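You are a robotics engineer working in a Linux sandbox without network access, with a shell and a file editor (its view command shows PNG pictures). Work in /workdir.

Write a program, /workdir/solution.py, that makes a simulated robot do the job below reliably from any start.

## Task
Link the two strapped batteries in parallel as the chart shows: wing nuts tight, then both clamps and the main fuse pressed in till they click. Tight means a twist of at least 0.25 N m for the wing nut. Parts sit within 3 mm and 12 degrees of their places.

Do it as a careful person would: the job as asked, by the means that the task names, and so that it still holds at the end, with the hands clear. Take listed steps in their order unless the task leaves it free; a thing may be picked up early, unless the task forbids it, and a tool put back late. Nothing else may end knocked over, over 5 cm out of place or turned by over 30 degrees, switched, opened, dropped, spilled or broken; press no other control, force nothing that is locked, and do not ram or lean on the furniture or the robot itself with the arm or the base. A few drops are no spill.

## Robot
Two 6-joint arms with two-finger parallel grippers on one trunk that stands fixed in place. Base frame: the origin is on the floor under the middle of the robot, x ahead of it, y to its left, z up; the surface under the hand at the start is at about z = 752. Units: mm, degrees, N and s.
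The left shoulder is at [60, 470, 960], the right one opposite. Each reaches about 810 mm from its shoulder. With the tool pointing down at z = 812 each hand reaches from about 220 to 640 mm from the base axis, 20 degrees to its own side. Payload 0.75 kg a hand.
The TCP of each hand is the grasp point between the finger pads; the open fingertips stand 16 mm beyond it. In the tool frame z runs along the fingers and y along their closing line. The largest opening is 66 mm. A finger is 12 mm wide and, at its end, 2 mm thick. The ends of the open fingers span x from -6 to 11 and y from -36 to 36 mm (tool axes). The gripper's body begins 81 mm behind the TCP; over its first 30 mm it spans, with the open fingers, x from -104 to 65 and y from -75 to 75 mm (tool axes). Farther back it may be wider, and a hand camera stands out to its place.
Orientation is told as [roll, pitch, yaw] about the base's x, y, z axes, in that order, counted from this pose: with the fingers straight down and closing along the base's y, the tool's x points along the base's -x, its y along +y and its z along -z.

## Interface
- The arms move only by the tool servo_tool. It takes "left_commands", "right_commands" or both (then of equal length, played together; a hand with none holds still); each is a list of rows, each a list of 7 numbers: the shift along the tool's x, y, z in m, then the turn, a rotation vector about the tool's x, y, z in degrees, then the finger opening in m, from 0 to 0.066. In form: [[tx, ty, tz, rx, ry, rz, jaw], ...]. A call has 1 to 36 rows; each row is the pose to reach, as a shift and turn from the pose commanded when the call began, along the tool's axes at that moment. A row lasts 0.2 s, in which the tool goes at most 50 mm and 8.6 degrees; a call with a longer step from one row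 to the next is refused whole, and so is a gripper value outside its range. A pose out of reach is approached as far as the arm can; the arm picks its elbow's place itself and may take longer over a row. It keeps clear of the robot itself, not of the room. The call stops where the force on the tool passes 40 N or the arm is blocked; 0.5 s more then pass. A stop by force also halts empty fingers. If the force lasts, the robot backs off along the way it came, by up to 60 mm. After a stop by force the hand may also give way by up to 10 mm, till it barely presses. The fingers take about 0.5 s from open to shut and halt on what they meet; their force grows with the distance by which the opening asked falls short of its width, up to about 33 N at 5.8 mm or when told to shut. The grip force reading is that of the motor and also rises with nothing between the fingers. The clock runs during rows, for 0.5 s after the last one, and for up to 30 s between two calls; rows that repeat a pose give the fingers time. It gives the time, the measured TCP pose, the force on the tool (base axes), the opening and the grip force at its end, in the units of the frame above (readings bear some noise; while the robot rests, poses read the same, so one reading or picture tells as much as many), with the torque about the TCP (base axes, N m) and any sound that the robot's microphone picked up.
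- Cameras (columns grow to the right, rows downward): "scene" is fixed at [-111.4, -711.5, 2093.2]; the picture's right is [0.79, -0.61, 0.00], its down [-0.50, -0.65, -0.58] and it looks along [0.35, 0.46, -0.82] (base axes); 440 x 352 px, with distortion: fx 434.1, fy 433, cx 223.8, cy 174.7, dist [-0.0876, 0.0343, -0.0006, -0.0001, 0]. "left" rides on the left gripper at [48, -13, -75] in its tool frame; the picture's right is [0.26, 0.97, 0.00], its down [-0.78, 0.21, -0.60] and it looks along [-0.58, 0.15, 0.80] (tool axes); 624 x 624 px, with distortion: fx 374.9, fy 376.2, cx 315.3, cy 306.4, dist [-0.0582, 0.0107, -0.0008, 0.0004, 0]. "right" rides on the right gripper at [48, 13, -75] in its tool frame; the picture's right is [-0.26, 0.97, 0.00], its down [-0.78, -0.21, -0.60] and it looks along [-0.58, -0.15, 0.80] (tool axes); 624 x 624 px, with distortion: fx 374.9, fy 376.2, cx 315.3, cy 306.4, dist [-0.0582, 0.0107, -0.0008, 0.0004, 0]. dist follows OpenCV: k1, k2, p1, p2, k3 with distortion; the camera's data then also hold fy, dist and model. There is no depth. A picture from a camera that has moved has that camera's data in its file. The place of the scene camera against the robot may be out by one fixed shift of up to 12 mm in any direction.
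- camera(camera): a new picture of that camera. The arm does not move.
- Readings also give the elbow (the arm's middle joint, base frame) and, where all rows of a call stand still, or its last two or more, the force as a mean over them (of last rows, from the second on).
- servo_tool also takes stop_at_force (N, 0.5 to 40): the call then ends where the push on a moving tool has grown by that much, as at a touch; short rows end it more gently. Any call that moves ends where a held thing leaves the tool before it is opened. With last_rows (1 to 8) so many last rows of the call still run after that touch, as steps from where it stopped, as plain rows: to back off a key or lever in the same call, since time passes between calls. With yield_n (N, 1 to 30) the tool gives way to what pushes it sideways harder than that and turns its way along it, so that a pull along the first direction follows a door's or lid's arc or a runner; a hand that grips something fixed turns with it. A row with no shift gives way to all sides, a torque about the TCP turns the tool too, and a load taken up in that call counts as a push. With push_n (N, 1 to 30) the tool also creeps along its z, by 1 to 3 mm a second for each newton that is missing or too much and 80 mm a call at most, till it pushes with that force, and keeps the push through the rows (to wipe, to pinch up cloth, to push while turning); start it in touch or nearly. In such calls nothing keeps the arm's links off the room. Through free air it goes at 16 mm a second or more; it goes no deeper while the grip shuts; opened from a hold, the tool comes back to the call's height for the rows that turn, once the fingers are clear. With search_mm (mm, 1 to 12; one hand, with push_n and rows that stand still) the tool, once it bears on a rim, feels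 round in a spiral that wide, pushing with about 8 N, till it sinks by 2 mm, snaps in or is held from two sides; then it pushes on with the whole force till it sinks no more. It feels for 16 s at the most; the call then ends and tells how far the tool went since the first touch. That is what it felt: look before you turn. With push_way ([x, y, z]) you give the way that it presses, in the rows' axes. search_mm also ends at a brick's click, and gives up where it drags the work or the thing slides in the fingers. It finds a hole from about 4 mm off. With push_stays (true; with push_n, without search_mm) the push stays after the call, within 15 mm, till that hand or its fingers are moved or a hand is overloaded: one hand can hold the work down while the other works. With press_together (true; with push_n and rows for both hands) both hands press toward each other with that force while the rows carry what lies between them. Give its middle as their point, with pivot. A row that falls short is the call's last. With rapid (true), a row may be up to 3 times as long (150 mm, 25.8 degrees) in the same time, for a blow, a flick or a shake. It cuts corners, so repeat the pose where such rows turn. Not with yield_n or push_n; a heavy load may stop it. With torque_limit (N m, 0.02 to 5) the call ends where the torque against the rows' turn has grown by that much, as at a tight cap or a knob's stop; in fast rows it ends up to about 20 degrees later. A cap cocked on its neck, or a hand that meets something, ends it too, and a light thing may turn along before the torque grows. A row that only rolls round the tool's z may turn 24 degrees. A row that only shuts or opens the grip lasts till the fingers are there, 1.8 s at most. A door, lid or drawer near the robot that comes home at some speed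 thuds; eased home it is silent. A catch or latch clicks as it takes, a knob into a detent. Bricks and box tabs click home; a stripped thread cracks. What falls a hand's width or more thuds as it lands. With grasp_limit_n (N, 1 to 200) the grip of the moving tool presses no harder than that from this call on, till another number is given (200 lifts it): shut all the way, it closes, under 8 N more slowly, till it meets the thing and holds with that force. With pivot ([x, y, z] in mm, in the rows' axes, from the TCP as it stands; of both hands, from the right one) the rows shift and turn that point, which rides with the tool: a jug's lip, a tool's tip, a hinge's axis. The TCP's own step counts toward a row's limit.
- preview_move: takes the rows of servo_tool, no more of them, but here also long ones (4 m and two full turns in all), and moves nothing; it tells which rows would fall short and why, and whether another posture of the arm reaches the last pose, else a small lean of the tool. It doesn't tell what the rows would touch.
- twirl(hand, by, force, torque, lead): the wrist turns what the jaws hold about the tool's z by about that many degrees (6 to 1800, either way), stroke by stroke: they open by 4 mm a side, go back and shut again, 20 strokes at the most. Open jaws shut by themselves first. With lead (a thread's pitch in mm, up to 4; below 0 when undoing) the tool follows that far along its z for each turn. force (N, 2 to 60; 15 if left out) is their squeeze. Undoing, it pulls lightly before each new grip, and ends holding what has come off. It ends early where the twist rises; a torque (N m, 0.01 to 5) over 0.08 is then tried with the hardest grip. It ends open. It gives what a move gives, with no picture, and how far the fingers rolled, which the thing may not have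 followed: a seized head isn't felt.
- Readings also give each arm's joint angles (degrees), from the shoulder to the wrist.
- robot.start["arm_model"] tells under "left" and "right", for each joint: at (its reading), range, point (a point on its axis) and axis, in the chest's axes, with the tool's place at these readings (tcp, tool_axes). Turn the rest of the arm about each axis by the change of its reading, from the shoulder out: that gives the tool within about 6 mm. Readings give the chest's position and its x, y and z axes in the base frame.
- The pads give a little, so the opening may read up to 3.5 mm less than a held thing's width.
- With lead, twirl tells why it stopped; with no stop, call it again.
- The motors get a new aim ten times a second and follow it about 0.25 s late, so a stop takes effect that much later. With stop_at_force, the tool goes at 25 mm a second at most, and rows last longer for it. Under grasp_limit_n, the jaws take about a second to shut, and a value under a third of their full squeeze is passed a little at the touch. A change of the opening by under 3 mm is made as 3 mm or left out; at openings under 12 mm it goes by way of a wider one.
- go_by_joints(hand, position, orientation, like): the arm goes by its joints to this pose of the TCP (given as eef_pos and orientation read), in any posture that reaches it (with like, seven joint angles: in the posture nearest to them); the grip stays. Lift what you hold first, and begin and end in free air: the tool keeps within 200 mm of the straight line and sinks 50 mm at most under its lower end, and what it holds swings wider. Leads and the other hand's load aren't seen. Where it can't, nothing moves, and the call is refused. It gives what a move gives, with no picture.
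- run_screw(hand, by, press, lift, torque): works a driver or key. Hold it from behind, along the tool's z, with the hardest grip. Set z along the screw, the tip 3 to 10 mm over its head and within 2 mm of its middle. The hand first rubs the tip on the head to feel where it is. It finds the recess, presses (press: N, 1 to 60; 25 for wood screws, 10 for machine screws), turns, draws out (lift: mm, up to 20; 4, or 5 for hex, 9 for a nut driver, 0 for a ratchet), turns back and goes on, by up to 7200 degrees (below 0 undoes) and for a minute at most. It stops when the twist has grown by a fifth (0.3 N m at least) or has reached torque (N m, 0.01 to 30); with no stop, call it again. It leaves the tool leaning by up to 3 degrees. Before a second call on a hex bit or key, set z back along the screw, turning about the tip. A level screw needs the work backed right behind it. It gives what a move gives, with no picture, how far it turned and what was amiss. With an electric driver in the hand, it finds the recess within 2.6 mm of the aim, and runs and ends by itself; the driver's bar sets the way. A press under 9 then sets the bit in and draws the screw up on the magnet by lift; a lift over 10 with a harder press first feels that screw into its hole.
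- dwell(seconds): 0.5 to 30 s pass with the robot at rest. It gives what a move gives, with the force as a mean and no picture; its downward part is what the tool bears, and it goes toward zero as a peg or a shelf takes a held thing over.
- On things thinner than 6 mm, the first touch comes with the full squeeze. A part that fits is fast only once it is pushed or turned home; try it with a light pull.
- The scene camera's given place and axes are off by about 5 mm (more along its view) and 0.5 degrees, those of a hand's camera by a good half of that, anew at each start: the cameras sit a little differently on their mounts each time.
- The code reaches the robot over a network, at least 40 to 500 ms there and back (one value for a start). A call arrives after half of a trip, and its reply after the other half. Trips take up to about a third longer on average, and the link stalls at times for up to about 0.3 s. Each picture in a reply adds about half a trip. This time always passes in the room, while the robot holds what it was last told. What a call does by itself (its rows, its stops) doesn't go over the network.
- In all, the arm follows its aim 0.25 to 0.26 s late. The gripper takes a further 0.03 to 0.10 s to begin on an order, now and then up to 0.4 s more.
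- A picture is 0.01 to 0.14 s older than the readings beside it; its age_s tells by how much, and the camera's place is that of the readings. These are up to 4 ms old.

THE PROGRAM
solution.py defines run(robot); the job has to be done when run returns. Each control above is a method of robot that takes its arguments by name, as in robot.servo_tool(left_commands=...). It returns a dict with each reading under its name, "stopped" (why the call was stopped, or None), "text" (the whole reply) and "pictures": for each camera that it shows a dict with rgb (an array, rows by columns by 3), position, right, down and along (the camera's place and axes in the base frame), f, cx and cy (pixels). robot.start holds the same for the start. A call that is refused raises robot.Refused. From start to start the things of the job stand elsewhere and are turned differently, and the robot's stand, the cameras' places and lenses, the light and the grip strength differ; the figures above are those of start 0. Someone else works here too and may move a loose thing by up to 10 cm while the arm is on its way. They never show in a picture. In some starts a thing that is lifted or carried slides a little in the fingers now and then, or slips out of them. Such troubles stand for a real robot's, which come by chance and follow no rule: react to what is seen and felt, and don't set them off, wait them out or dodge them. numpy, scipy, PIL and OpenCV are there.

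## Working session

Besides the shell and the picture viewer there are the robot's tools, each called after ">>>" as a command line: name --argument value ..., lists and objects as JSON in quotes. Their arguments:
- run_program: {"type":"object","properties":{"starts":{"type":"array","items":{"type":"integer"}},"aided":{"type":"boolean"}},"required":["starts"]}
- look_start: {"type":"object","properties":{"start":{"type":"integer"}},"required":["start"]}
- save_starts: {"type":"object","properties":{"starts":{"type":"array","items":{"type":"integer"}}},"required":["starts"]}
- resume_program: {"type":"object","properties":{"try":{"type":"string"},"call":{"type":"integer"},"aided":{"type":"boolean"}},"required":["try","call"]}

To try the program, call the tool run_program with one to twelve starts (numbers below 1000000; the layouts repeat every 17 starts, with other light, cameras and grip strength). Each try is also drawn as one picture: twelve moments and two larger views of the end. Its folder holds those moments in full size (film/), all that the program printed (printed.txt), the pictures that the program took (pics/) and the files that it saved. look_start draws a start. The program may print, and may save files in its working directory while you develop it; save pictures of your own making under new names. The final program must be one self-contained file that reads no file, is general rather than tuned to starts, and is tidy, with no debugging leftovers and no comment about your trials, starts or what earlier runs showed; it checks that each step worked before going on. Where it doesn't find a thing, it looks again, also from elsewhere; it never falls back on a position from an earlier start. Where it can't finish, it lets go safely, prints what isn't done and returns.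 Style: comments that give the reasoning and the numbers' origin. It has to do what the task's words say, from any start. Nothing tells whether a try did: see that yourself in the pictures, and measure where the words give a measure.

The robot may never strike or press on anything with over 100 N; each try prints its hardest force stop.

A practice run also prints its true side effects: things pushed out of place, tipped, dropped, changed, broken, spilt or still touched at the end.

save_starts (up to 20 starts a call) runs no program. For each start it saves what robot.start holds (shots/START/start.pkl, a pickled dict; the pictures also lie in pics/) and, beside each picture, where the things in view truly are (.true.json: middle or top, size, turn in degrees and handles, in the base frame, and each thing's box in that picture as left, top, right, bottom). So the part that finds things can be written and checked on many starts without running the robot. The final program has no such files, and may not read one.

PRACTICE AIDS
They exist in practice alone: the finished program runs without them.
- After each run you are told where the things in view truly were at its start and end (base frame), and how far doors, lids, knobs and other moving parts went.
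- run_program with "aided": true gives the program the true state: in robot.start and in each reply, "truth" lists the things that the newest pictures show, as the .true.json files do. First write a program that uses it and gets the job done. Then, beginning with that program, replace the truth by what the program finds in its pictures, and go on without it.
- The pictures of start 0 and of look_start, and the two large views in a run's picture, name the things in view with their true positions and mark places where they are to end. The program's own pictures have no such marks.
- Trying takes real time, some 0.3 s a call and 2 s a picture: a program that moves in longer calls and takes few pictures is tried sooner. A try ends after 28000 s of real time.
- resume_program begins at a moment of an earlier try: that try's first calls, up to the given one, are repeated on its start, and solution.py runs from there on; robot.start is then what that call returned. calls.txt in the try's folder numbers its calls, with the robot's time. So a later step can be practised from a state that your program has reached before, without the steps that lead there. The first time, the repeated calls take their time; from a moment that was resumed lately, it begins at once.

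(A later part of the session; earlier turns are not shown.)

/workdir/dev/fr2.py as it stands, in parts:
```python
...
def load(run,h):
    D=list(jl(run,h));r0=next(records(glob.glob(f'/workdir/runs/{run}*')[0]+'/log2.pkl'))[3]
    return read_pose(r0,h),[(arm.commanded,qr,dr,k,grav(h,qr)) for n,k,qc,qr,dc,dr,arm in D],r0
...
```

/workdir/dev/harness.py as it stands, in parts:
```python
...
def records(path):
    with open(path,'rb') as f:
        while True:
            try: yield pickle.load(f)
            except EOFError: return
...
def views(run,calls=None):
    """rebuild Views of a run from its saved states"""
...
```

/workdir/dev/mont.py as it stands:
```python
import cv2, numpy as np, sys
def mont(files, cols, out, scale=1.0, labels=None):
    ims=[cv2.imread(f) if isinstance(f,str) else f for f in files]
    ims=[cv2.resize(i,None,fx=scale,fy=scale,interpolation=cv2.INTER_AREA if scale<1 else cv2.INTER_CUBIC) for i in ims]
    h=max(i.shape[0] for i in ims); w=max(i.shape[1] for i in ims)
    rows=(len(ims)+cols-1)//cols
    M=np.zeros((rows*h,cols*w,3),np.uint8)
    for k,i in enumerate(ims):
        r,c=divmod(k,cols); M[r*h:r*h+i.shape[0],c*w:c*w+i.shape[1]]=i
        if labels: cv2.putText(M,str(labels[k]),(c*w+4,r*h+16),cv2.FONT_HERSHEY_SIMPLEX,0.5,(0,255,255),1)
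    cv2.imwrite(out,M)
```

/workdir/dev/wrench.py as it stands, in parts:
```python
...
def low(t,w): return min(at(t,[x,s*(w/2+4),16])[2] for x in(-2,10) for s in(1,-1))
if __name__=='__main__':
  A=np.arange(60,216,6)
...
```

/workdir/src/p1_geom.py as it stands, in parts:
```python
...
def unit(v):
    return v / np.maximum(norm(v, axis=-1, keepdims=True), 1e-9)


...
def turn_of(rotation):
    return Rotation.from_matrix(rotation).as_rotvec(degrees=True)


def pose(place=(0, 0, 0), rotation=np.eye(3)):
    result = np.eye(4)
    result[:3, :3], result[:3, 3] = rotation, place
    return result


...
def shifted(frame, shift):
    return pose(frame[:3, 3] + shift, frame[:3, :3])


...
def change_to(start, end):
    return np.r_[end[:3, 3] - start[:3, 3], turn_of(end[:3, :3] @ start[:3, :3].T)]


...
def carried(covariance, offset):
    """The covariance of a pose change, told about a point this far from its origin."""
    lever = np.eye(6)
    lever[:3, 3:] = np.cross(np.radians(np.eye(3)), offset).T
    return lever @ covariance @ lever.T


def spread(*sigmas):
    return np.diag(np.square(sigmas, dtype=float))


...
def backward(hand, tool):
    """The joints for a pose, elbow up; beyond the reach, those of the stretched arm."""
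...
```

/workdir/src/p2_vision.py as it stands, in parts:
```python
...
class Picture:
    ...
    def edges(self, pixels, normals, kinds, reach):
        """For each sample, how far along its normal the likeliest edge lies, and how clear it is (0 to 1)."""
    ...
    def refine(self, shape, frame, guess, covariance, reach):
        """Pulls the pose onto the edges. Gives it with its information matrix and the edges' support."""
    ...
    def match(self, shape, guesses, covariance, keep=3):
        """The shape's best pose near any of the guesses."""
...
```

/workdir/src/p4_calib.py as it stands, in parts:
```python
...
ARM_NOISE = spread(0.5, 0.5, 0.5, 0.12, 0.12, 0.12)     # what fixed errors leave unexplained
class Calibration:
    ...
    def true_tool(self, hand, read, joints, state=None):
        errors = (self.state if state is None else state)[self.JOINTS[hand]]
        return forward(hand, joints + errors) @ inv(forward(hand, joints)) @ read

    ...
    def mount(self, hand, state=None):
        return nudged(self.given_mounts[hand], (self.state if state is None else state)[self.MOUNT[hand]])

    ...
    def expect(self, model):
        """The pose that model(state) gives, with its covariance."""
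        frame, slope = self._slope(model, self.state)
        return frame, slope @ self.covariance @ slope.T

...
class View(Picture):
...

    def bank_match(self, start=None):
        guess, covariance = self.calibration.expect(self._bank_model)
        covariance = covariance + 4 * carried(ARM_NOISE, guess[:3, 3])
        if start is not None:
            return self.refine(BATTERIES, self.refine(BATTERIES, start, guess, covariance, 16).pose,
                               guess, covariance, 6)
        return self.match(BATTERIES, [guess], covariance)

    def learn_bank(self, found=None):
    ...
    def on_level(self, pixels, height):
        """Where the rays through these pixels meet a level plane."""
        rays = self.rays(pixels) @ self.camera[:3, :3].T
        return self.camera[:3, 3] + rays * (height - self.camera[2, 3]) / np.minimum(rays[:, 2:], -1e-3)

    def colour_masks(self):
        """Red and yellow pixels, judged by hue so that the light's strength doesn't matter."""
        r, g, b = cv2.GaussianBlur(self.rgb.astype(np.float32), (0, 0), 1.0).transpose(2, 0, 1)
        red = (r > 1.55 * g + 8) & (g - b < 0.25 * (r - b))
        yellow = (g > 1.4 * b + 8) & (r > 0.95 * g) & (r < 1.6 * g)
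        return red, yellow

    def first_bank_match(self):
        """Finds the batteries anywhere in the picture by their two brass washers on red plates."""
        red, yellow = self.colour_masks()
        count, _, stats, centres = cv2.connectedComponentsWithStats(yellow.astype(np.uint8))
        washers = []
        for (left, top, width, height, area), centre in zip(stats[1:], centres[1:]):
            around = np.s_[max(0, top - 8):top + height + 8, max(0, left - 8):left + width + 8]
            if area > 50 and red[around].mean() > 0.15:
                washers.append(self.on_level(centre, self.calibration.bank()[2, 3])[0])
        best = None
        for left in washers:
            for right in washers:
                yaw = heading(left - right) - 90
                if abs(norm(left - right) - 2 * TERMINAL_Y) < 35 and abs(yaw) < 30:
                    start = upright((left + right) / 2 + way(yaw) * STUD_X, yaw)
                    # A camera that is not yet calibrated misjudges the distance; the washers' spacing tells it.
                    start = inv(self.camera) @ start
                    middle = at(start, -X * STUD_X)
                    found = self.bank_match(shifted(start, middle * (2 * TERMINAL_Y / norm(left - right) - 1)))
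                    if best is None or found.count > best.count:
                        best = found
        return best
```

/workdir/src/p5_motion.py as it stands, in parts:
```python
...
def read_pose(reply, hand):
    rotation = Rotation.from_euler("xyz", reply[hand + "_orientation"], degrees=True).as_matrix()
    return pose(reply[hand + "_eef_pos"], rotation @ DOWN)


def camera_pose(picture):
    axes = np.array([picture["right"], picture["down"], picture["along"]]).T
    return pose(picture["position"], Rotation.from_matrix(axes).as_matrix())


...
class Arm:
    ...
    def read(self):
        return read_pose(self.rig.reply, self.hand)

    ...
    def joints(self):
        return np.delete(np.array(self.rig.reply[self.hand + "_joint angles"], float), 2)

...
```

```bash
cd /workdir; cat dev/harness.py dev/lib.py dev/x.py dev/use.sh dev/o.sh dev/show.py; cat solution.py; cat dev/e23.py
```

```text
import builtins,time,traceback,copyreg,io
from lib import *
import lib
class Proxy:
    def __init__(s,robot,n):
        s.strict=False;s._r=robot;s.n=n;s.start=robot.start;s.Refused=robot.Refused;s.log=[];s.job=None;s.truth=robot.start.get('truth');s.rec('start',None,robot.start)
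    def rec(s,name,args,rep):
        r={k:v for k,v in rep.items() if k!='pictures'}
        r['pictures']={c:{k:v for k,v in p.items() if k!='rgb'} for c,p in rep.get('pictures',{}).items()}
        for c,p in rep.get('pictures',{}).items(): cv2.imwrite(f'im_{s.n:03d}_{c}.png',p['rgb'][...,::-1])
        s.log.append((s.n,name,args,r));s.truth=rep.get('truth') or s.truth
        with open('log2.pkl','ab') as f: pickle.dump(s.log[-1],f)
    def save(s):
        if s.job is None: return
        class Pk(pickle.Pickler):
            def persistent_id(p,o):
                if o is s: return 'robot'
                if isinstance(o,Picture) or (isinstance(o,np.ndarray) and o.size>50000): return 'none'
        with open('states.pkl','ab') as f:
            b=io.BytesIO();Pk(b).dump(s.job);pickle.dump((s.n,b.getvalue()),f)
    def __getattr__(s,name):
        def f(**a):
            s.save()
            try: rep=getattr(s._r,name)(**a)
            except s.Refused as e: print('REFUSED',name,e);raise
            s.n+=1;s.rec(name,a,rep)
            extra=[l for l in rep['text'].split('\n') if not l.startswith(('left_','right_','time','chest','left joints','right joints','taken','stops so far'))]
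            if extra: print('  <',name,' | '.join(extra))
            if s.strict and name=='servo_tool' and (rep.get('stopped') and not ('stop_at_force' in a or 'torque_limit' in a or 'search_mm' in a) or 'out of reach' in rep['text']): raise RuntimeError('strict')
            return rep
        return f
    def things(s,name): return [t for t in s.truth if t['name']==name]
def records(path):
    with open(path,'rb') as f:
        while True:
            try: yield pickle.load(f)
            except EOFError: return
def loadstate(run,call,robot=None):
    class Up(pickle.Unpickler):
        def persistent_load(p,i): return robot if i=='robot' else None
    return Up(io.BytesIO([b for n,b in records(run+'/states.pkl') if n==call][-1])).load()
def launch(robot,main,run=None,call=0):
    out=open('out.txt','w');P=builtins.print;t0=time.time()
    r=Proxy(robot,call)
    def pr(*a,**k): P(f'[{r.n} t{r.job.rig.reply["time"] if r.job else 0:.0f}]',*a,file=out,flush=True)
    builtins.print=pr
    try:
        r.job=loadstate('/workdir/runs/'+run,call,r) if run else Job(r)
        for a in (r.job.left,r.job.right):
            if not hasattr(a,'doubt'): a.lose_track()
        main(r.job,r)
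    except Exception: P(traceback.format_exc(),file=out,flush=True);P('EXCEPTION')
    finally: r.save();pr('real',round(time.time()-t0));builtins.print=P
def views(run,calls=None):
    """rebuild Views of a run from its saved states"""
    run=glob.glob(f'/workdir/runs/{run}*')[0];St=dict(records(run+'/states.pkl'))
    class Up(pickle.Unpickler):
        def persistent_load(p,i): return None
    for n,name,a,r in records(run+'/log2.pkl'):
        if name=='camera' and a['camera']!='scene' and (calls is None or n in calls):
            job=Up(io.BytesIO(St[n-1])).load();h=a['camera'];arm=getattr(job.rig,h)
            v=View({**r['pictures'][h],'rgb':cv2.imread(f'{run}/im_{n:03d}_{h}.png')[...,::-1]},job.rig.calibration,h,arm.read,arm.joints,arm.opening)
            v.n=n;v.job=job;v.truth=r.get('truth');v.opening=arm.opening;yield v
import sys,pickle,glob,json,os
sys.path.insert(0,'/workdir/dev')
for _f in sorted(glob.glob('/workdir/src/p[0-9]*.py')): exec(compile(open(_f).read(),_f,'exec'))
from mont import mont
np.set_printoptions(linewidth=200,suppress=True,precision=2)
CAM=dict(f=374.9,fy=376.2,cx=315.3,cy=306.4,dist=[-0.0582,0.0107,-0.0008,0.0004,0])
def mkpic(bgr): return Picture({**CAM,'rgb':bgr[...,::-1]})
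def draw(pic,items,centre=None,half=80,scale=3,gamma=.75):
    im=(255*(pic.rgb[...,::-1]/255.)**gamma).astype(np.uint8)
    if centre is None: c=np.array([312,312]);half=312
    else: c=np.round(centre).astype(int)
    o=c-half;M=np.array([[scale,0,-o[0]*scale],[0,scale,-o[1]*scale]],float);n=int(2*half*scale)
    im=cv2.warpAffine(im,M,(n,n),flags=cv2.INTER_CUBIC if scale>1 else cv2.INTER_AREA)
    for sh,fr in items:
        _,_,px,nm,kd=pic.outline(sh,fr)
        if not len(px): continue
        off,w=pic.edges(px,nm,kd,2)
        for p,a,b in zip(px,off,w): cv2.circle(im,tuple(np.round((p-o)*scale*16).astype(int)),16 if scale>1.5 else 8,(0,255,0) if abs(a)<1 and b>.2 else (255,0,255),-1,cv2.LINE_AA,4)
    return cv2.rotate(im,cv2.ROTATE_180)
def fit_geometry(build,g0,views,prior,reaches=(8,5,3,2,2),gs=None,verbose=True):
    """views: list of [pic, frame(shape->cam)]; prior: per-view 6 sigmas; fits dict g and frames"""
    keys=list(g0);g=np.array([g0[k] for k in keys],float);G0=g.copy();F0=[v[1].copy() for v in views];n=len(g)
    gs=np.array([(gs or {}).get(k,5.) for k in keys])
    for reach in reaches:
        sh=build(dict(zip(keys,g)));alt=[]
        for k in range(n):
            for e in(1e-3,-1e-3):
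                s2=build(dict(zip(keys,g+e*np.eye(n)[k])))
                if len(s2.samples(np.ones(3)*99)[0])==len(sh.samples(np.ones(3)*99)[0]): break
            alt.append((s2,e))
        rows=[]
        for pic,fr in views:
            idx,P,px,nm,kd=pic.outline(sh,fr)
            if len(idx)==0: rows.append((np.zeros((0,n)),np.zeros((0,6)),np.zeros(0),np.zeros(0)));continue
            off,w=pic.edges(px,nm,kd,reach);eye=inv(fr)[:3,3]
            Jg=np.array([((pic.pixels(at(fr,s2.samples(eye)[0][idx]))-px)*nm).sum(1)/e for s2,e in alt]).T.reshape(len(idx),n);Jg[abs(Jg)>50]=0
            Jv=np.array([((pic.pixels(at(nudged(fr,1e-3*d),P))-px)*nm).sum(1)/1e-3 for d in np.eye(6)]).T
            rows.append((Jg,Jv,off,w))
        dx=np.zeros(n+6*len(views))
        for it in range(6):
            H=np.zeros((len(dx),)*2);b=np.zeros(len(dx));H[:n,:n]=np.diag(gs**-2.);b[:n]=(G0-g)/gs**2;rs=[]
            for i,(Jg,Jv,off,w) in enumerate(rows):
                ix=np.r_[:n,n+6*i:n+6*i+6];J=np.c_[Jg,Jv];r=off-J@dx[ix];ww=w/(1+(r/(reach/4 if it else reach))**2)/.7**2;rs+=list(r[w>.3])
                H[np.ix_(ix,ix)]+=J.T@(J*ww[:,None]);b[ix]+=J.T@(ww*off)
                W=prior(i,views[i][1]) if callable(prior) else np.diag(np.array(prior,float)**-2)
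                H[np.ix_(ix[n:],ix[n:])]+=W;b[ix[n:]]+=W@change_to(views[i][1],F0[i])
            dx=np.linalg.solve(H,b)
        g+=dx[:n]
        for i,v in enumerate(views): v[1]=nudged(v[1],dx[n+6*i:n+6*i+6])
    sd=np.sqrt(np.diag(inv(H)))[:n]
    if verbose: print('med|r|',np.median(np.abs(rs)).round(2),' '.join(f'{k}={a:.2f}({s:.2f})' for k,a,s in zip(keys,g,sd)))
    return dict(zip(keys,g))
def loadlog(run):
    """list of dict(k,hand,bgr,read,data,tool,mount)"""
    from base0 import rpy
    L=pickle.load(open(run+'/log.pkl','rb'));V=[]
    for k,(n,a,r) in enumerate(L):
        if 'left_eef_pos' in r: last=r
        for h in HANDS:
            if h in r.get('pictures',{}):
                c=r['pictures'][h];tool=pose(last[h+'_eef_pos'],rpy(*last[h+'_orientation']))
                cam=pose(c['position'],Rotation.from_matrix(np.array([c['right'],c['down'],c['along']]).T).as_matrix())
                V.append(dict(k=k,hand=h,file=f'{run}/im_{k:03d}_{h}.png',read=last,data=c,tool=tool,cam=cam,mount=inv(tool)@cam,jaw=last[h+'_gripper_width'],truth=r.get('truth')))
    return V
from harness import *
FLIP=np.diag([-1,1,-1.])
def held_lug(a,v,colour,guess):
    m=v.find(LUGS[colour],[v.tool@guess],in_axes(spread(2,1,2,3,4,2),v.tool[:3,:3]))
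    L=inv(v.tool)@m.pose;print('held',round(m.share,2),L[:3,3],turn_of(L[:3,:3]@FLIP));v.screens.append((LUGS[colour],inv(v.camera)@m.pose,1.))
    return L
def local(job,v,p):
    B=shifted(job.bank,0*Z);m=v.find(BATTERIES,[B],carried(spread(1,1,1,.25,.25,.4),B[:3,3]-at(B,p)))
    print('local',round(m.share,2),int(m.count),at(m.pose,p)-at(B,p));return m.pose
def tr(r,name): return [(t['centre'],t['yaw'],t['tilt']) for t in r.things(name)]
def st(a,label=''): print(label,'tool',a.tool[:3,3],'cmd-read',change_to(a.read,a.commanded),'F',a.force,'open',a.opening)
def near(r,name,p): return min(r.things(name),key=lambda t:norm(np.array(t['centre'])-p))
def tip(p,yaw,tilt=0,toward=None,x=4.):
    t=aimed((0,0,0),yaw,tilt,toward);return shifted(t,np.array(p,float)-t[:3,:3]@[x,0,16])
def held(a,v,shape,guess,sig=(1.5,1,1.5,2,4,3)):
    m=v.find(shape,[v.tool@guess],in_axes(spread(*sig),v.tool[:3,:3]))
    L=inv(v.tool)@m.pose;print('held',round(m.share,2),L[:3,3],'chg',change_to(guess,L));v.screens.append((shape,inv(v.camera)@m.pose,1.))
    return L
def snd(a): return a.rig.reply['text']
#!/bin/bash
# use.sh EXP [RUN CALL]
R=None; [ -n "$2" ] && R="'$(basename $(ls -d /workdir/runs/$2*))'"
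cat > /workdir/solution.py <<F
import sys; sys.path.insert(0,'/workdir/dev')
from harness import *
$(cat /workdir/dev/$1.py)
def run(robot): launch(robot,main,$R,${3:-0})
F
#!/bin/bash
R=$(ls -d /workdir/runs/${1}*|tail -1); echo $R; cut -c1-${2:-230} $R/out.txt | awk '{$1=$1};1' | grep -v '^File\|^\^\|^~' | head -${3:-70}
# show.py RUN [calls...] [-c u,v,half] [-s scale] [-n cols]
import sys,glob,cv2,numpy as np; sys.path.insert(0,'/workdir/dev')
from mont import mont
a=sys.argv[1:];o={}
while len(a)>2 and a[-2] in('-c','-s','-n'): o[a[-2]]=a[-1];a=a[:-2]
run=sorted(glob.glob('/workdir/runs/*'))[-1] if a[0]=='last' else glob.glob(f'/workdir/runs/{a[0]}*')[0]
F=sorted(glob.glob(run+'/im_*.png'),key=lambda f:int(f.split('im_')[1].split('_')[0]))
num=lambda f:int(f.split('im_')[1].split('_')[0])
if a[1:]:
    S=set()
    for x in a[1:]: S|=set(range(int(x.split('-')[0]),int(x.split('-')[-1])+1))
    F=[f for f in F if num(f) in S]
ims=[]
for f in F:
    im=cv2.imread(f);im=(255*(im/255.)**.75).astype(np.uint8)
    if 'scene' not in f:
        im=cv2.rotate(im,cv2.ROTATE_180)
        if '-c' in o: u,v,h=map(int,o['-c'].split(','));im=im[max(0,v-h):v+h,max(0,u-h):u+h]
    ims.append(im)
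mont(ims,int(o.get('-n',min(4,len(ims)))),'/workdir/view/a.png',float(o.get('-s',.6)),[f.split('im_')[1][:-4] for f in F])
import sys; sys.path.insert(0,'/workdir/dev')
from harness import *
from x import *
def main(job,r):
    r.strict=False
    job.calibrate();by=job.bank[1,3]
    for p,tilt in (((340,350,1040),-15),((530,400,1000),0)):
        job.rig.play({a:a.rows([aimed((p[0],by+a.side*p[1],p[2]),0,tilt)]) for a in (job.left,job.right)})
        job.left.look();job.right.look()
def run(robot): launch(robot,main,None,0)
from x import *
def main(job,r):
    r.strict=False
    job.calibrate();by=job.bank[1,3]
    for p,tilt in (((340,350,1040),-15),((530,400,1000),0)):
        job.rig.play({a:a.rows([aimed((p[0],by+a.side*p[1],p[2]),0,tilt)]) for a in (job.left,job.right)})
        job.left.look();job.right.look()
```

```bash
cd /workdir; cat dev/e19.py; echo ------; cat dev/e20.py; echo; ls runs/038_start2; cat runs/038_start2/out.txt; cat runs/038_start10/out.txt; cat runs/038_start16/out.txt
```

```text
from x import *
def main(job,r):
    a=job.right;r.strict=True;C=np.array([-2,0,16.]);J=36
    S=at(job.B,[135,-100,0.])+[.9,.9,0];sh=shoulder('right');hd=heading(S-sh);U,V=way(hd),way(hd+90);d=norm((S-sh)[:2])
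    def nut(l,side):
        v=a.look();t=near(r,'wing nut',S);an=(hd-t['yaw']+40)%180-40;f=turn(-Z*hd)@(at(a.tool,C)-S)+[0,side*J/2,-zb]
        m=v.find(NUT,[upright(S+Z*zb,t['yaw'])],spread(1.5,1.5,1.5,1,1,2))
        print(l,'finger',f,'miss',turn(-Z*hd)@(at(a.aim,C)-at(a.tool,C)),'a=%.0f'%an,t['yaw'],'F',turn(-Z*hd)@a.force,round(m.share,2),m.pose[:3,3]-S);return an
    zb=6.2;tilt=45;L=17*(d/660)**2
    def P(s,u,v,h):
        t=aimed((0,0,0),hd,tilt);t=shifted(t,S+Z*(zb+h)+u*U-at(t,C));return turned_about(t,sh,Z*np.degrees((v-s*J/2)/(d+u)))
    def go(*w,speed=10,free=False): job.rig.play({a:a.rows([P(*p) for p in w],speed=speed,jaw=J)},free=free)
    POKE=(1,-13,11.5,13),(1,-3,11.5,13),(1,14,9-.55*L,13)
    SWEEP=(-1,12,-11,15),(-1,-13,L-1,15),(-1,-13,L+8,15),(-1,-12,L+8,15),(-1,-4,12+.6*L,15),(-1,-19,12,17),(1,-21,11.5,17),(1,-20,11.5,17)
    go(*SWEEP[-2:],speed=14,free=True)
    for k in range(5):
        go(*POKE,*SWEEP,free=True);zb-=.625;nut(k,1)
    for k in range(6):
        go(*POKE,speed=8);an=nut('poke',1)
        if abs(an+25)>12: break
        go(*SWEEP,free=True);an=nut('sweep',1);zb=max(zb-.625,1.5)
        if an<50: break
------
from x import *
def main(job,r):
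    a=job.right;r.strict=False;G=np.array([3,0,10.])
    S=at(job.B,[135,-100,0.])+[.9,.9,0];sh=shoulder('right');hd=heading(S-sh);U,V=way(hd),way(hd+90);d=norm((S-sh)[:2]);zb=2.6
    def nut(l):
        v=a.look();t=near(r,'wing nut',S);an=(hd-t['yaw']+40)%180-40
        print(l,'a=%.0f'%an,'G',turn(-Z*hd)@(at(a.tool,G)-S),'psi %.1f'%(hd-heading(a.tool[:3,1])+90),'F',turn(-Z*hd)@a.force,'T',a.torque,a.opening,'lag',backward('right',a.commanded)-backward('right',a.read));return an
    def P(psi,h,tilt=45):
        t=aimed((0,0,0),hd-psi,tilt);return shifted(t,S+Z*(zb+h)-at(t,G))
    a.go(shifted(a.tool,V*8),jaw=50);a.go(shifted(a.aim,Z*25));a.go(P(-35,45));a.go(P(-35,20),speed=10);a.settle(P(-35,20),G);nut('open')
    a.grip(0);nut('shut')
    for psi in range(-27,30,8):
        job.rig.play({a:a.rows([P(psi,20)],spin=4)},free=False);nut(psi)
    a.grip(50);nut('open')

calls.txt
film
film.png
im_000_left.png
im_000_right.png
im_000_scene.png
im_002_left.png
im_003_right.png
im_005_left.png
im_007_left.png
im_009_left.png
log2.pkl
out.txt
pics
printed.txt
solution.py
states.pkl
[2 t3] fingers True [-4.86 -0.2   2.43 -0.11 -0.04 -0.05]
[3 t3] fingers True [-1.91  2.42 -1.84  0.02 -0.01 -0.01]
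[5 t7] first None
[7 t9] first None
[9 t11] first None
Traceback (most recent call last):
  File "/workdir/dev/harness.py", line 51, in launch
    main(r.job,r)
    ~~~~^^^^^^^^^
  File "solution.py", line 6, in main
    job.calibrate();by=job.bank[1,3]
    ~~~~~~~~~~~~~^^
  File "/workdir/src/p6_job.py", line 38, in calibrate
    raise Trouble("the batteries were not found")
lib.Trouble: the batteries were not found

[9 t11] real 33
[2 t3] fingers True [-0.07  2.86  6.52  0.02  0.13  0.27]
[3 t3] fingers True [ 0.88  1.45 -3.67  0.05 -0.02  0.01]
[5 t7] first (np.float64(0.9067127351722569), np.float64(325.5098719268402))
[7 t10] bank 0.89 347 True [462.37 108.21 919.46  -2.12] [-0.03 -0.15 -0.77  3.62  1.43  0.87]
[9 t14] bank 0.85 94 True [460.98 110.41 921.47  -1.72] [ 0.01 -0.46 -0.79  3.5   1.69  1.31]
[11 t17] bank 0.9 114 True [460.13 111.99 920.24  -1.46] [-0.   -0.62 -0.24  3.6   1.45  1.69]
[13 t19] bank 0.84 256 True [460.06 111.97 920.    -1.45] [ 0.01 -0.59 -0.23  3.6   1.45  1.72]
[16 t25] first (np.float64(0.4533247924689564), np.float64(154.58375423191413))
[18 t27] first None
[20 t29] first None
Traceback (most recent call last):
  File "/workdir/dev/harness.py", line 51, in launch
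    main(r.job,r)
    ~~~~^^^^^^^^^
  File "solution.py", line 6, in main
    job.calibrate();by=job.bank[1,3]
    ~~~~~~~~~~~~~^^
  File "/workdir/src/p6_job.py", line 38, in calibrate
    raise Trouble("the batteries were not found")
lib.Trouble: the batteries were not found

[20 t29] real 73
[2 t3] fingers True [-0.57 -3.3  -2.79  0.08 -0.09 -0.11]
[3 t3] fingers True [-1.18  1.53  2.4   0.02  0.03 -0.03]
[5 t7] first (np.float64(0.3788734186275285), np.float64(134.87893703140014))
[7 t8] first (np.float64(0.9071436721293731), np.float64(382.8146296385954))
[9 t11] bank 0.06 21 False [426.7  -19.34 923.07   0.9 ] [ 0.01  1.44  1.46 -5.34  2.52 -1.16]
[11 t16] bank 0.14 14 False [426.7  -19.34 923.07   0.9 ] [ 0.01  1.44  1.46 -5.34  2.52 -1.16]
[13 t19] bank 0.11 14 False [426.7  -19.34 923.07   0.9 ] [ 0.01  1.44  1.46 -5.34  2.52 -1.16]
[15 t21] bank 0.09 28 False [426.7  -19.34 923.07   0.9 ] [ 0.01  1.44  1.46 -5.34  2.52 -1.16]
[18 t28] first (np.float64(0.8478948976242681), np.float64(379.0090192380478))
[20 t30] bank 0.78 304 True [410.73 -26.73 922.48   0.86] [-0.92  0.05 -0.32  2.27  2.65 -1.22]
[22 t35] bank 0.87 84 True [410.32 -28.85 922.04   0.27] [-0.97 -0.23  0.18  2.5   2.59 -0.58]
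[24 t38] bank 0.89 127 True [409.89 -30.76 922.1   -0.3 ] [-0.9  -0.32  0.33  2.58  2.64  0.05]
[26 t40] bank 0.77 197 True [408.9  -30.55 922.61  -0.14] [-0.86 -0.39  0.33  2.68  2.71 -0.05]
[27 t44] [  2.04   1.53   1.36  -5.15   2.63  -0.13  -0.41  -3.7   -2.63  -0.19  -0.2   -0.12  -0.86  -0.39   0.33   2.68   2.71  -0.05  -1.39   1.33   2.63  -0.1   -0.06  -0.03 408.9  -30.55 922.61  -0.14] [0.28 0.39 0.74 0.35 0.54 0.62 0.45 0.49 0.4  0.28 0.28 0.29 0.28 0.22 0.27 0.11 0.23 0.34 0.28 0.34 0.29 0.11 0.12 0.29 2.45 1.66 1.24 0.34]
[33 t48] real 119
```

```bash
cd /workdir; python -c "
import sys; sys.path.insert(0,'dev')
import cv2
from mont import mont
F=['038_start2/im_005_left','038_start2/im_007_left','038_start2/im_009_left','038_start10/im_016_right','038_start10/im_018_right','038_start16/im_005_left','038_start16/im_007_left','038_start16/im_009_left']
mont([cv2.rotate(cv2.imread('runs/'+f+'.png'),cv2.ROTATE_180) for f in F],4,'view/a.png',.6,F)
"
```

```text
(no output)
```

View /workdir/view/a.png

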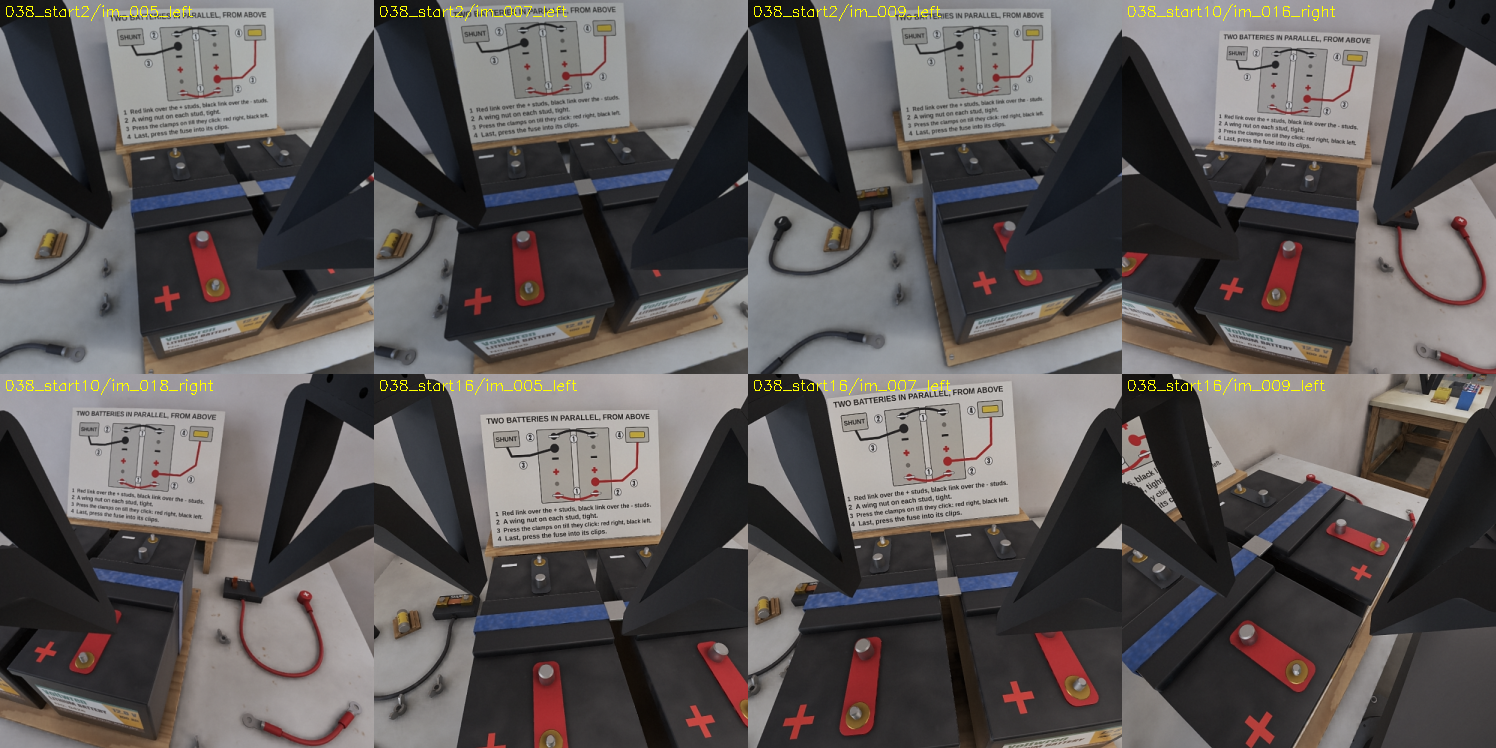

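```bash
cd /workdir
python - <<'E'
import re
s=open('/workdir/src/p4_calib.py').read()
i=s.index('    def first_bank_match(self):')
s=s[:i]+'''    def first_bank_match(self):
        """Finds the batteries anywhere in the picture. A brass washer on a red plate is a + stud of
        either battery; the right choice explains the more edges."""
        red, yellow = self.colour_masks()
        count, _, stats, centres = cv2.connectedComponentsWithStats(yellow.astype(np.uint8))
        back, bank = inv(self.camera), self.calibration.bank()
        best = Match(back @ bank, np.zeros((6, 6)), 0.0, 0.0)
        for (left, top, width, height, area), centre in zip(stats[1:], centres[1:]):
            around = np.s_[max(0, top - 8):top + height + 8, max(0, left - 8):left + width + 8]
            if area < 40 or red[around].mean() < 0.15:
                continue
            washer = self.on_level(centre, bank[2, 3])[0]
            ray = unit(at(back, washer))
            # Before calibration the camera may lean by 4 degrees, which misjudges the washer's distance.
            doubt = spread(1.5, 1.5, 1.5, 3.5, 3.5, 3.5)
            doubt[:3, :3] += 12.0 ** 2 * np.outer(ray, ray)
            for y in (TERMINAL_Y, -TERMINAL_Y):
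                guess = back @ shifted(bank, washer - at(bank, (-STUD_X, y, 0)))
                found = self.match(BATTERIES, [guess], carried(doubt, guess[:3, 3] - at(back, washer)), 4)
                found = self.refine(BATTERIES, found.pose, found.pose, spread(9, 9, 9, 3, 3, 3), 6)
                if found.share * found.count > best.share * best.count:
                    best = found
        return best
'''
s=s.replace('''    def bank_match(self, start=None):
        guess, covariance = self.calibration.expect(self._bank_model)
        covariance = covariance + 4 * carried(ARM_NOISE, guess[:3, 3])
        if start is not None:
            return self.refine(BATTERIES, self.refine(BATTERIES, start, guess, covariance, 16).pose,
                               guess, covariance, 6)
        return self.match(BATTERIES, [guess], covariance)
''','''    def bank_match(self):
        guess, covariance = self.calibration.expect(self._bank_model)
        return self.match(BATTERIES, [guess], covariance + 4 * carried(ARM_NOISE, guess[:3, 3]))
''')
open('/workdir/src/p4_calib.py','w').write(s)
E
cat > dev/t2.py <<'E'
from harness import *
import time
B=pickle.load(open('/workdir/dev/banks.pkl','rb'));print(type(B),B[16])
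for run in ('038_start2','038_start10','038_start16'):
    for v in views(run):
        if v.n<4 or v.n>27: continue
        t=time.time();m=v.first_bank_match();P=v.camera@m.pose
        print(run,v.n,v.hand,round(m.share,2),int(m.count),P[:3,3],turn_of(P[:3,:3]),round(time.time()-t,1))
E
cd dev; python t2.py
```

```text
<class 'dict'> [402.08 -21.74 921.99   0.59]
038_start2 5 left 0.9 301 [480.48 -80.51 934.65] [-3.8  -1.04  5.9 ] 0.2
038_start2 7 left 0.9 314 [474.68 -80.64 929.05] [-3.29 -0.98  5.89] 0.1
038_start2 9 left 0.92 228 [493.18 -79.71 943.18] [-3.79 -1.46  6.16] 0.2
038_start10 5 left 0.91 325 [487.33 114.86 929.52] [ 1.17 -3.6  -2.27] 0.3
038_start10 7 left 0.9 349 [460.87 109.7  920.52] [ 0.27 -0.16 -2.  ] 0.3
038_start10 9 left 0.87 96 [457.53 107.85 922.77] [-0.43 -0.62 -2.47] 0.2
038_start10 11 left 0.0 0 [460.98 110.41 921.47] [ 0.    0.   -1.72] 0.0
038_start10 13 left 0.84 257 [460.   111.19 920.6 ] [-0.22 -0.05 -1.58] 0.2
038_start10 16 right 0.88 293 [466.08 111.96 919.86] [ 3.34  3.45 -5.15] 0.3
038_start10 18 right 0.88 177 [476.41 111.68 928.05] [ 3.92  3.34 -5.92] 0.2
038_start10 20 right 0.91 306 [466.13 111.57 917.31] [ 2.79  3.16 -4.59] 0.2
038_start16 5 left 0.93 326 [394.54 -43.55 917.97] [-4.13  4.5   0.71] 0.3
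038_start16 7 left 0.91 383 [406.87 -56.58 939.54] [-6.97  2.5  -0.84] 0.3
038_start16 9 left 0.91 374 [414.24   4.52 885.28] [4.09 2.58 1.51] 0.4
038_start16 11 left 0.87 104 [419.05  -4.24 895.  ] [3.27 2.03 1.51] 0.2
038_start16 13 left 0.0 0 [426.7  -19.34 923.07] [0.  0.  0.9] 0.0
038_start16 15 left 0.9 294 [419.36  -3.11 895.  ] [3.15 1.78 1.62] 0.2
038_start16 18 right 0.86 382 [423.83 -16.82 930.1 ] [ 1.15 -3.24  0.2 ] 0.3
038_start16 20 right 0.79 308 [418.17 -34.47 925.09] [-0.39 -0.74 -1.56] 0.3
038_start16 22 right 0.87 83 [410.12 -22.62 923.29] [0.07 0.06 1.3 ] 0.2
038_start16 24 right 0.0 0 [410.32 -28.85 922.04] [-0.    0.    0.27] 0.0
038_start16 26 right 0.78 199 [410.04 -30.66 923.86] [ 0.14 -0.5  -0.08] 0.2
```

```bash
cd /workdir/dev; cat > t2.py <<'E'
from harness import *
for run in ('038_start16','038_start0','038_start10'):
    last=None;M={}
    for n,name,a,r in records(f'/workdir/runs/{run}/log2.pkl'):
        if 'left_eef_pos' in r: last=r
        for h in HANDS:
            if h in r['pictures']:
                c=camera_pose(r['pictures'][h]);t=read_pose(last,h)
                if n==0: M[h]=inv(t)@c;continue
                print(run,n,h,change_to(t,c@inv(M[h])),r['pictures'][h].get('age_s'),np.delete(last[h+'_joint angles'],2), last['time'])
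E
python t2.py; cat ../runs/038_start16/calls.txt | cut -c1-200 | head -12
```

```text
038_start16 2 left [ 0.21  0.08  0.11 -0.02 -0.01 -0.03] 0.052 [  8.9 -16.4 105.4   0.2  90.3   8.7] 2.7
038_start16 3 right [-0.07  0.18 -0.05 -0.04 -0.06  0.03] 0.046 [  8.5 -16.1 105.2   0.2  90.3   8. ] 2.7
038_start16 5 left [ 0.64 -0.46  0.74  0.07 -0.07  0.1 ] 0.021 [64.5 17.9 57.4 -7.9 96.3 43.3] 6.7
038_start16 7 left [-0.18 -0.32 -2.15  0.48  0.26  0.14] 0.036 [ 69.1  39.3  22.6  -9.5 110.3  44.9] 8.5
038_start16 9 left [-0.79  0.08  0.1   0.02  0.08 -0.13] 0.038 [60.7 15.  68.3  5.  92.5 -8.3] 11.3
038_start16 11 left [ 0.11  0.33  0.38 -0.05  0.01  0.16] 0.051 [ 69.9  21.2  68.3  -7.7  93.7 120. ] 15.9
038_start16 13 left [-0.46 -0.85  0.51 -0.2   0.06 -0.09] 0.03 [47.  10.4 87.1 -3.3 48.3 41.9] 18.9
038_start16 15 left [-0.61 -0.09  0.62  0.1   0.21  0.01] 0.041 [64.3 14.3 80.8  1.  77.8 50.8] 21.1
038_start16 18 right [ 0.61  0.69  1.13 -0.01 -0.21 -0.14] 0.036 [ 66.3  26.6  42.9  -8.4 102.3  43.9] 27.7
038_start16 20 right [-0.42  0.23 -0.82  0.03 -0.01  0.51] 0.038 [ 60.1   5.4  84.6  -2.1  87.6 -11.2] 30.5
038_start16 22 right [-0.26  0.01  0.21 -0.05 -0.01 -0.12] 0.028 [ 69.9  11.9  85.7 -15.3  87.8 120.5] 35.3
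038_start16 24 right [-0.77  1.07 -1.33  0.01  0.16  0.26] 0.05 [44.3  3.7 99.8 -8.6 43.9 37.2] 38.3
038_start16 26 right [-0.5   0.57 -0.27 -0.22  0.25 -0.1 ] 0.028 [64.   5.9 96.8 -7.1 72.7 49.2] 40.5
038_start16 29 left [-0.3  -0.66  0.41 -0.05  0.15  0.02] 0.03 [22.2 -0.5 92.6 11.1 96.5 24.7] 45.1
038_start16 30 right [ 0.47  0.15 -0.23  0.04 -0.05  0.01] 0.041 [15.7 -2.1 97.6  1.2 96.6 15.2] 45.1
038_start16 32 left [ 1.09 -0.37  1.03 -0.11 -0.12  0.03] 0.035 [ 9.8 22.8 66.1  4.9 85.9 12. ] 47.9
038_start16 33 right [ 1.11  0.29 -0.38 -0.02 -0.14  0.02] 0.026 [ 5.8 22.5 70.6 -3.  84.2  4.6] 47.9
038_start0 2 left [ 0.07 -0.43  0.12 -0.01 -0.06 -0.02] 0.02 [  8.3 -16.3 105.1   0.   90.6   8.2] 2.8
038_start0 3 right [-0.07 -0.34  0.46  0.1  -0.2   0.01] 0.052 [  8.5 -16.7 106.    0.3  90.1   7.8] 2.8
038_start0 5 left [ 0.03 -0.57  0.16 -0.11 -0.07 -0.  ] 0.027 [65.1 19.3 54.4 -8.1 98.3 43.4] 6.0
038_start0 7 left [-0.5   0.52 -0.39  0.01  0.11 -0.08] 0.044 [ 53.2  -0.4  91.9   2.9  87.7 -16.5] 8.2
038_start0 9 left [ 0.09  0.01 -0.12  0.04 -0.14  0.05] 0.044 [ 65.3   4.3  95.7 -10.3  85.9 114.9] 12.5
038_start0 11 left [-0.08 -0.56 -0.09 -0.07  0.05 -0.08] 0.029 [ 36.   -0.6 105.5   2.   44.2  24.5] 15.0
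038_start0 13 left [-0.3   0.14  0.05 -0.    0.09  0.05] 0.044 [ 57.9  -1.1 104.8  -1.2  72.6  42.2] 16.7
038_start0 16 right [-0.13 -0.2   0.39 -0.02 -0.04 -0.  ] 0.039 [ 65.9  27.2  41.6  -8.5 102.5  43.7] 22.1
038_start0 18 right [0.7  0.13 0.17 0.08 0.01 0.07] 0.046 [ 63.5  26.   54.3   0.6 100.5  -8.3] 24.5
038_start0 20 right [-0.33  0.49  0.08  0.02 -0.02 -0.18] 0.023 [ 71.8  33.5  51.2 -12.5 103.7 117.6] 28.6
038_start0 22 right [-0.51 -0.11 -0.29  0.06 -0.07  0.11] 0.051 [ 51.4  18.3  79.5 -10.5  54.2  43.9] 31.1
038_start0 24 right [-0.27 -0.04  0.22  0.   -0.01  0.06] 0.043 [67.3 24.1 69.3 -4.3 84.8 50.5] 32.9
038_start0 27 left [ 0.26  0.13 -0.11 -0.02 -0.01  0.04] 0.037 [  7.1  -4.5 100.2   5.1  98.5   5.8] 37.5
038_start0 28 right [ 0.12  0.21 -0.03  0.11 -0.   -0.03] 0.025 [29.6  4.1 90.5  8.  99.1 28. ] 37.5
038_start0 30 left [ 0.49  0.17 -0.04  0.   -0.2  -0.06] 0.046 [-1.  22.2 70.6  3.1 86.3 -2.2] 39.5
038_start0 31 right [ 0.71  0.06  0.04  0.   -0.09  0.12] 0.044 [16.5 27.6 61.7  0.3 91.3 14.6] 39.5
038_start10 2 left [ 0.29  0.3  -0.27  0.03  0.02 -0.07] 0.05 [  8.8 -16.6 105.6  -0.2  90.7   8.6] 2.9
038_start10 3 right [ 0.19 -0.17 -0.08  0.06 -0.01  0.21] 0.041 [  8.1 -16.4 105.5   0.2  90.5   7.5] 2.9
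038_start10 5 left [ 0.87 -0.48  0.06  0.03 -0.09  0.08] 0.054 [64.7 18.7 55.1 -7.9 97.6 43.2] 6.8
038_start10 7 left [ 0.07  0.15 -0.39  0.05 -0.05 -0.3 ] 0.044 [ 43.7  -0.8  93.2  -3.7  86.4 -27.3] 9.6
038_start10 9 left [-0.13  0.12 -0.24 -0.03 -0.02  0.08] 0.032 [ 56.2   2.4  99.5 -18.1  82.2 107. ] 14.2
038_start10 11 left [ 0.51 -0.5  -0.07 -0.14 -0.04  0.01] 0.04 [ 28.    3.6 101.9   0.7  44.5  15. ] 17.1
038_start10 13 left [-0.03  1.01 -0.03  0.09 -0.06  0.06] 0.043 [ 48.4  -1.7 106.4  -7.4  70.9  32.5] 19.3
038_start10 16 right [ 0.41  0.23  0.33  0.02 -0.17 -0.05] 0.034 [ 66.4  27.4  41.4  -8.4 102.9  43.9] 25.1
038_start10 18 right [-0.37 -0.24 -0.84 -0.05  0.05  0.13] 0.052 [61.5  8.1 69.8 -8.1 92.8 40.7] 26.9
038_start10 20 right [ 0.07  0.34  1.99  0.31 -0.15  0.04] 0.049 [ 70.1  44.1  16.1  -9.8 112.4  45.5] 29.0
1 2.7 s servo_tool
2 3.0 s camera
3 3.4 s camera
4 6.7 s servo_tool
5 7.0 s camera
6 8.5 s servo_tool
7 8.7 s camera
8 11.3 s servo_tool
9 11.5 s camera
10 15.9 s servo_tool
11 16.1 s camera
12 18.9 s servo_tool
```

```bash
cd /workdir/dev; cat > t2.py <<'E'
from harness import *
B=pickle.load(open('/workdir/dev/banks.pkl','rb'))
def batch(run,verbose=True):
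    L={n:r for n,name,a,r in records(f'/workdir/runs/{run}/log2.pkl')}
    obs=[];fing=[]
    for v in views(run):
        c=v.calibration;rd=camera_pose(L[v.n]['pictures'][v.hand])@inv(c.given_mounts[v.hand]);q=backward(v.hand,rd)
        if v.n<4: continue
        if v.n>27: mounts=c.state.copy();break
        m=v.first_bank_match();m2=v.bank_match()
        if m2.count>m.count: m=m2
        if m.share>.7: obs.append((v.n,v.hand,rd,q,m))
        mounts=c.state.copy()
    c0=Calibration(c.given_mounts);sig=np.sqrt(np.diag(c0.covariance));x0=c0.state.copy()
    for h in HANDS: x0[c.MOUNT[h]]=mounts[c.MOUNT[h]];sig[c.MOUNT[h]]=[.4,.4,.4,.3,.3,.3]
    def one(x,o):
        n,h,rd,q,m=o;P=inv(c.true_tool(h,rd,q,x)@c.mount(h,x))@c.bank(x);return change_to(P,m.pose)
    W=[]
    for o in obs:
        m=o[4];w=m.information@inv(np.eye(6)+carried(ARM_NOISE,m.pose[:3,3])@m.information);e,V=np.linalg.eigh((w+w.T)/2);W.append((V*np.sqrt(np.maximum(e,0))).T)
    f=lambda x:np.r_[(x-x0)/sig,np.concatenate([w@one(x,o) for w,o in zip(W,obs)])]
    s=least_squares(f,x0,loss='soft_l1');x=s.x
    print(run,'L',x[:6],'R',x[12:18],'bank',x[24:],'true',B[int(run.split('start')[1])])
    if verbose:
      for w,o in zip(W,obs):
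        n,h,rd,q,m=o;T=c.true_tool(h,rd,q,x);T2=c.bank(x)@inv(m.pose)@inv(c.mount(h,x))
        print('  ',n,h,int(m.count),'chi',norm(w@one(x,o)).round(1),change_to(T,T2),q.round(0))
if __name__=='__main__':
  for k in (16,0,14,15): batch(f'038_start{k}')
E
python t2.py
```

```text
038_start16 L [ 1.21  1.96 -2.35 -5.53  1.96 -2.51] R [-1.95 -0.04  0.06  2.8   2.63 -0.24] bank [417.14 -34.64 921.22  -0.99] true [402.08 -21.74 921.99   0.59]
   5 left 326 chi 2.8 [ 0.31 -1.41  0.48 -0.03  0.23  0.03] [65. 18. 57. -8. 97. 43.]
   7 left 383 chi 33.3 [ -2.25   0.58 -14.47   2.95   1.57   0.48] [ 69.  40.  22. -10. 111.  45.]
   9 left 374 chi 13.3 [ 1.31 -4.34  6.49 -0.48 -0.44  0.13] [61. 15. 69.  5. 92. -8.]
   11 left 104 chi 3.6 [ 0.12  0.82  0.52 -0.25 -0.5  -0.06] [ 70.  21.  68.  -8.  94. 120.]
   15 left 294 chi 3.6 [-0.66  1.   -1.09  0.14  0.28 -0.09] [64. 14. 81.  1. 78. 51.]
   18 right 382 chi 0.7 [ 0.04 -0.42 -0.   -0.01  0.   -0.03] [ 66.  27.  42.  -9. 103.  44.]
   20 right 308 chi 0.5 [ 0.02  0.09 -0.1   0.06 -0.03  0.02] [ 60.   5.  85.  -2.  87. -12.]
   22 right 84 chi 1.1 [-0.55 -0.36 -0.41  0.1  -0.33  0.04] [ 70.  12.  86. -15.  88. 121.]
   24 right 127 chi 0.5 [-0.04  0.13  0.25  0.02 -0.01  0.02] [ 44.   4. 100.  -8.  44.  37.]
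   26 right 199 chi 0.8 [ 0.17  0.08 -0.19  0.01  0.08  0.01] [64.  6. 97. -7. 73. 49.]
038_start0 L [ 0.67  0.29 -0.2  -3.12  0.94  1.84] R [ 0.59  0.61 -0.73 -0.43 -0.11  2.64] bank [418.47  73.68 920.99   0.26] true [418.79  73.61 921.96   0.36]
   5 left 364 chi 1.4 [ 0.31  0.81  0.45 -0.08  0.05  0.08] [65. 19. 54. -8. 98. 44.]
   7 left 347 chi 1.1 [ 0.05 -0.61 -0.07 -0.01  0.02  0.  ] [ 53.  -1.  92.   3.  88. -17.]
   9 left 90 chi 1.2 [-0.35  0.77  0.75 -0.43  0.05 -0.03] [ 65.   4.  96. -10.  86. 115.]
   11 left 110 chi 1.4 [-0.29 -0.24 -0.1   0.16 -0.01 -0.03] [ 36.  -1. 106.   2.  44.  24.]
   13 left 268 chi 1.0 [ 0.19 -0.27 -0.09 -0.11  0.01 -0.06] [ 58.  -1. 105.  -1.  73.  42.]
   16 right 340 chi 0.6 [ 0.23  0.25  0.2  -0.02  0.03 -0.03] [ 66.  27.  42.  -9. 102.  44.]
   18 right 356 chi 1.3 [-0.51  0.35 -0.11 -0.04 -0.04 -0.09] [ 63.  26.  54.   1. 100.  -8.]
   20 right 85 chi 1.5 [-0.26 -0.79  0.11  0.3  -0.25  0.28] [ 72.  33.  51. -12. 104. 118.]
   22 right 103 chi 0.9 [-0.21 -0.14  0.56 -0.05  0.07 -0.06] [ 51.  18.  80. -11.  54.  44.]
   24 right 232 chi 1.0 [ 0.36  0.2  -0.2  -0.02  0.04  0.03] [67. 24. 69. -4. 85. 51.]
038_start14 L [-1.32 -0.17 -0.41  5.28 -1.49  1.51] R [-0.25  0.22 -0.17 -1.41  0.45  2.63] bank [475.16 113.08 923.15  -0.4 ] true [465.17 101.61 922.1   -2.63]
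   5 left 299 chi 1.5 [-0.71 -0.28 -0.83  0.13 -0.11 -0.02] [64. 19. 55. -8. 98. 43.]
   7 left 348 chi 0.7 [-0.14 -0.25  0.13 -0.01 -0.08  0.02] [ 44.  -0.  91.  -5.  91. -27.]
   9 left 95 chi 1.1 [ 0.45  0.44  0.51 -0.26  0.07 -0.11] [ 56.   3.  97. -20.  87. 107.]
   11 left 105 chi 1.4 [ 0.07  0.43  0.09 -0.09  0.16  0.06] [29.  4. 99. -1. 49. 16.]
   13 left 261 chi 0.5 [ 0.    0.03  0.14  0.01  0.   -0.05] [ 49.  -1. 104.  -9.  75.  33.]
   16 right 260 chi 1.1 [-0.15  0.32 -0.18  0.03  0.09  0.09] [ 67.  27.  41.  -9. 103.  44.]
   18 right 321 chi 1.1 [-0.22  0.29 -0.22 -0.1  -0.1  -0.06] [ 61.  46.  19.   1. 114. -12.]
   20 right 67 chi 1.5 [-0.14 -0.96 -0.56  0.22 -0.1   0.05] [ 69.  51.  21. -13. 115. 110.]
   22 right 101 chi 1.8 [ 0.08  0.6   1.01 -0.   -0.06 -0.05] [50. 34. 56. -7. 62. 40.]
   24 right 222 chi 1.0 [ 0.18 -0.52 -0.18  0.01  0.02 -0.02] [64. 40. 42. -3. 95. 46.]
038_start15 L [ 0.76  0.27 -0.06 -3.51  0.72  1.66] R [ 0.63  0.23 -0.02 -0.   -1.66 -1.66] bank [519.48  74.85 920.71   0.32] true [522.82  71.33 922.06  -0.13]
   5 left 365 chi 1.3 [ 0.7   0.51  0.07 -0.1   0.08  0.01] [65. 19. 55. -8. 98. 43.]
   7 left 314 chi 1.0 [-0.38 -0.46 -0.04  0.01 -0.03  0.  ] [ 42.  13.  75.   3.  92. -28.]
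   9 left 94 chi 0.9 [-0.18  0.46  0.99 -0.35  0.05 -0.02] [ 53.  14.  82. -11.  87. 103.]
   11 left 111 chi 1.2 [-0.07 -0.15  0.46  0.15 -0.   -0.02] [28. 15. 85.  8. 49. 15.]
   13 left 278 chi 0.7 [-0.08 -0.1  -0.39 -0.02  0.03 -0.  ] [46. 10. 90. -0. 75. 30.]
   16 right 303 chi 0.6 [ 0.36  0.18 -0.34  0.02 -0.04  0.01] [ 67.  27.  42.  -8. 103.  44.]
   18 right 244 chi 1.0 [ 0.36  0.25 -1.39  0.05 -0.08  0.02] [62.  8. 70. -8. 93. 41.]
   20 right 344 chi 1.2 [-0.28  0.58  0.35 -0.04  0.05  0.01] [ 54.  46.  19.  -0. 116. -13.]
   22 right 84 chi 1.1 [-0.73 -0.11 -0.26  0.01 -0.39 -0.07] [ 62.  51.  19. -15. 117. 108.]
   24 right 127 chi 0.9 [-0.02 -0.23  0.23 -0.09 -0.05 -0.04] [43. 34. 54. -5. 63. 36.]
   26 right 205 chi 0.5 [ 0.01 -0.09  0.01 -0.    0.05  0.03] [57. 36. 50. -4. 93. 44.]
```

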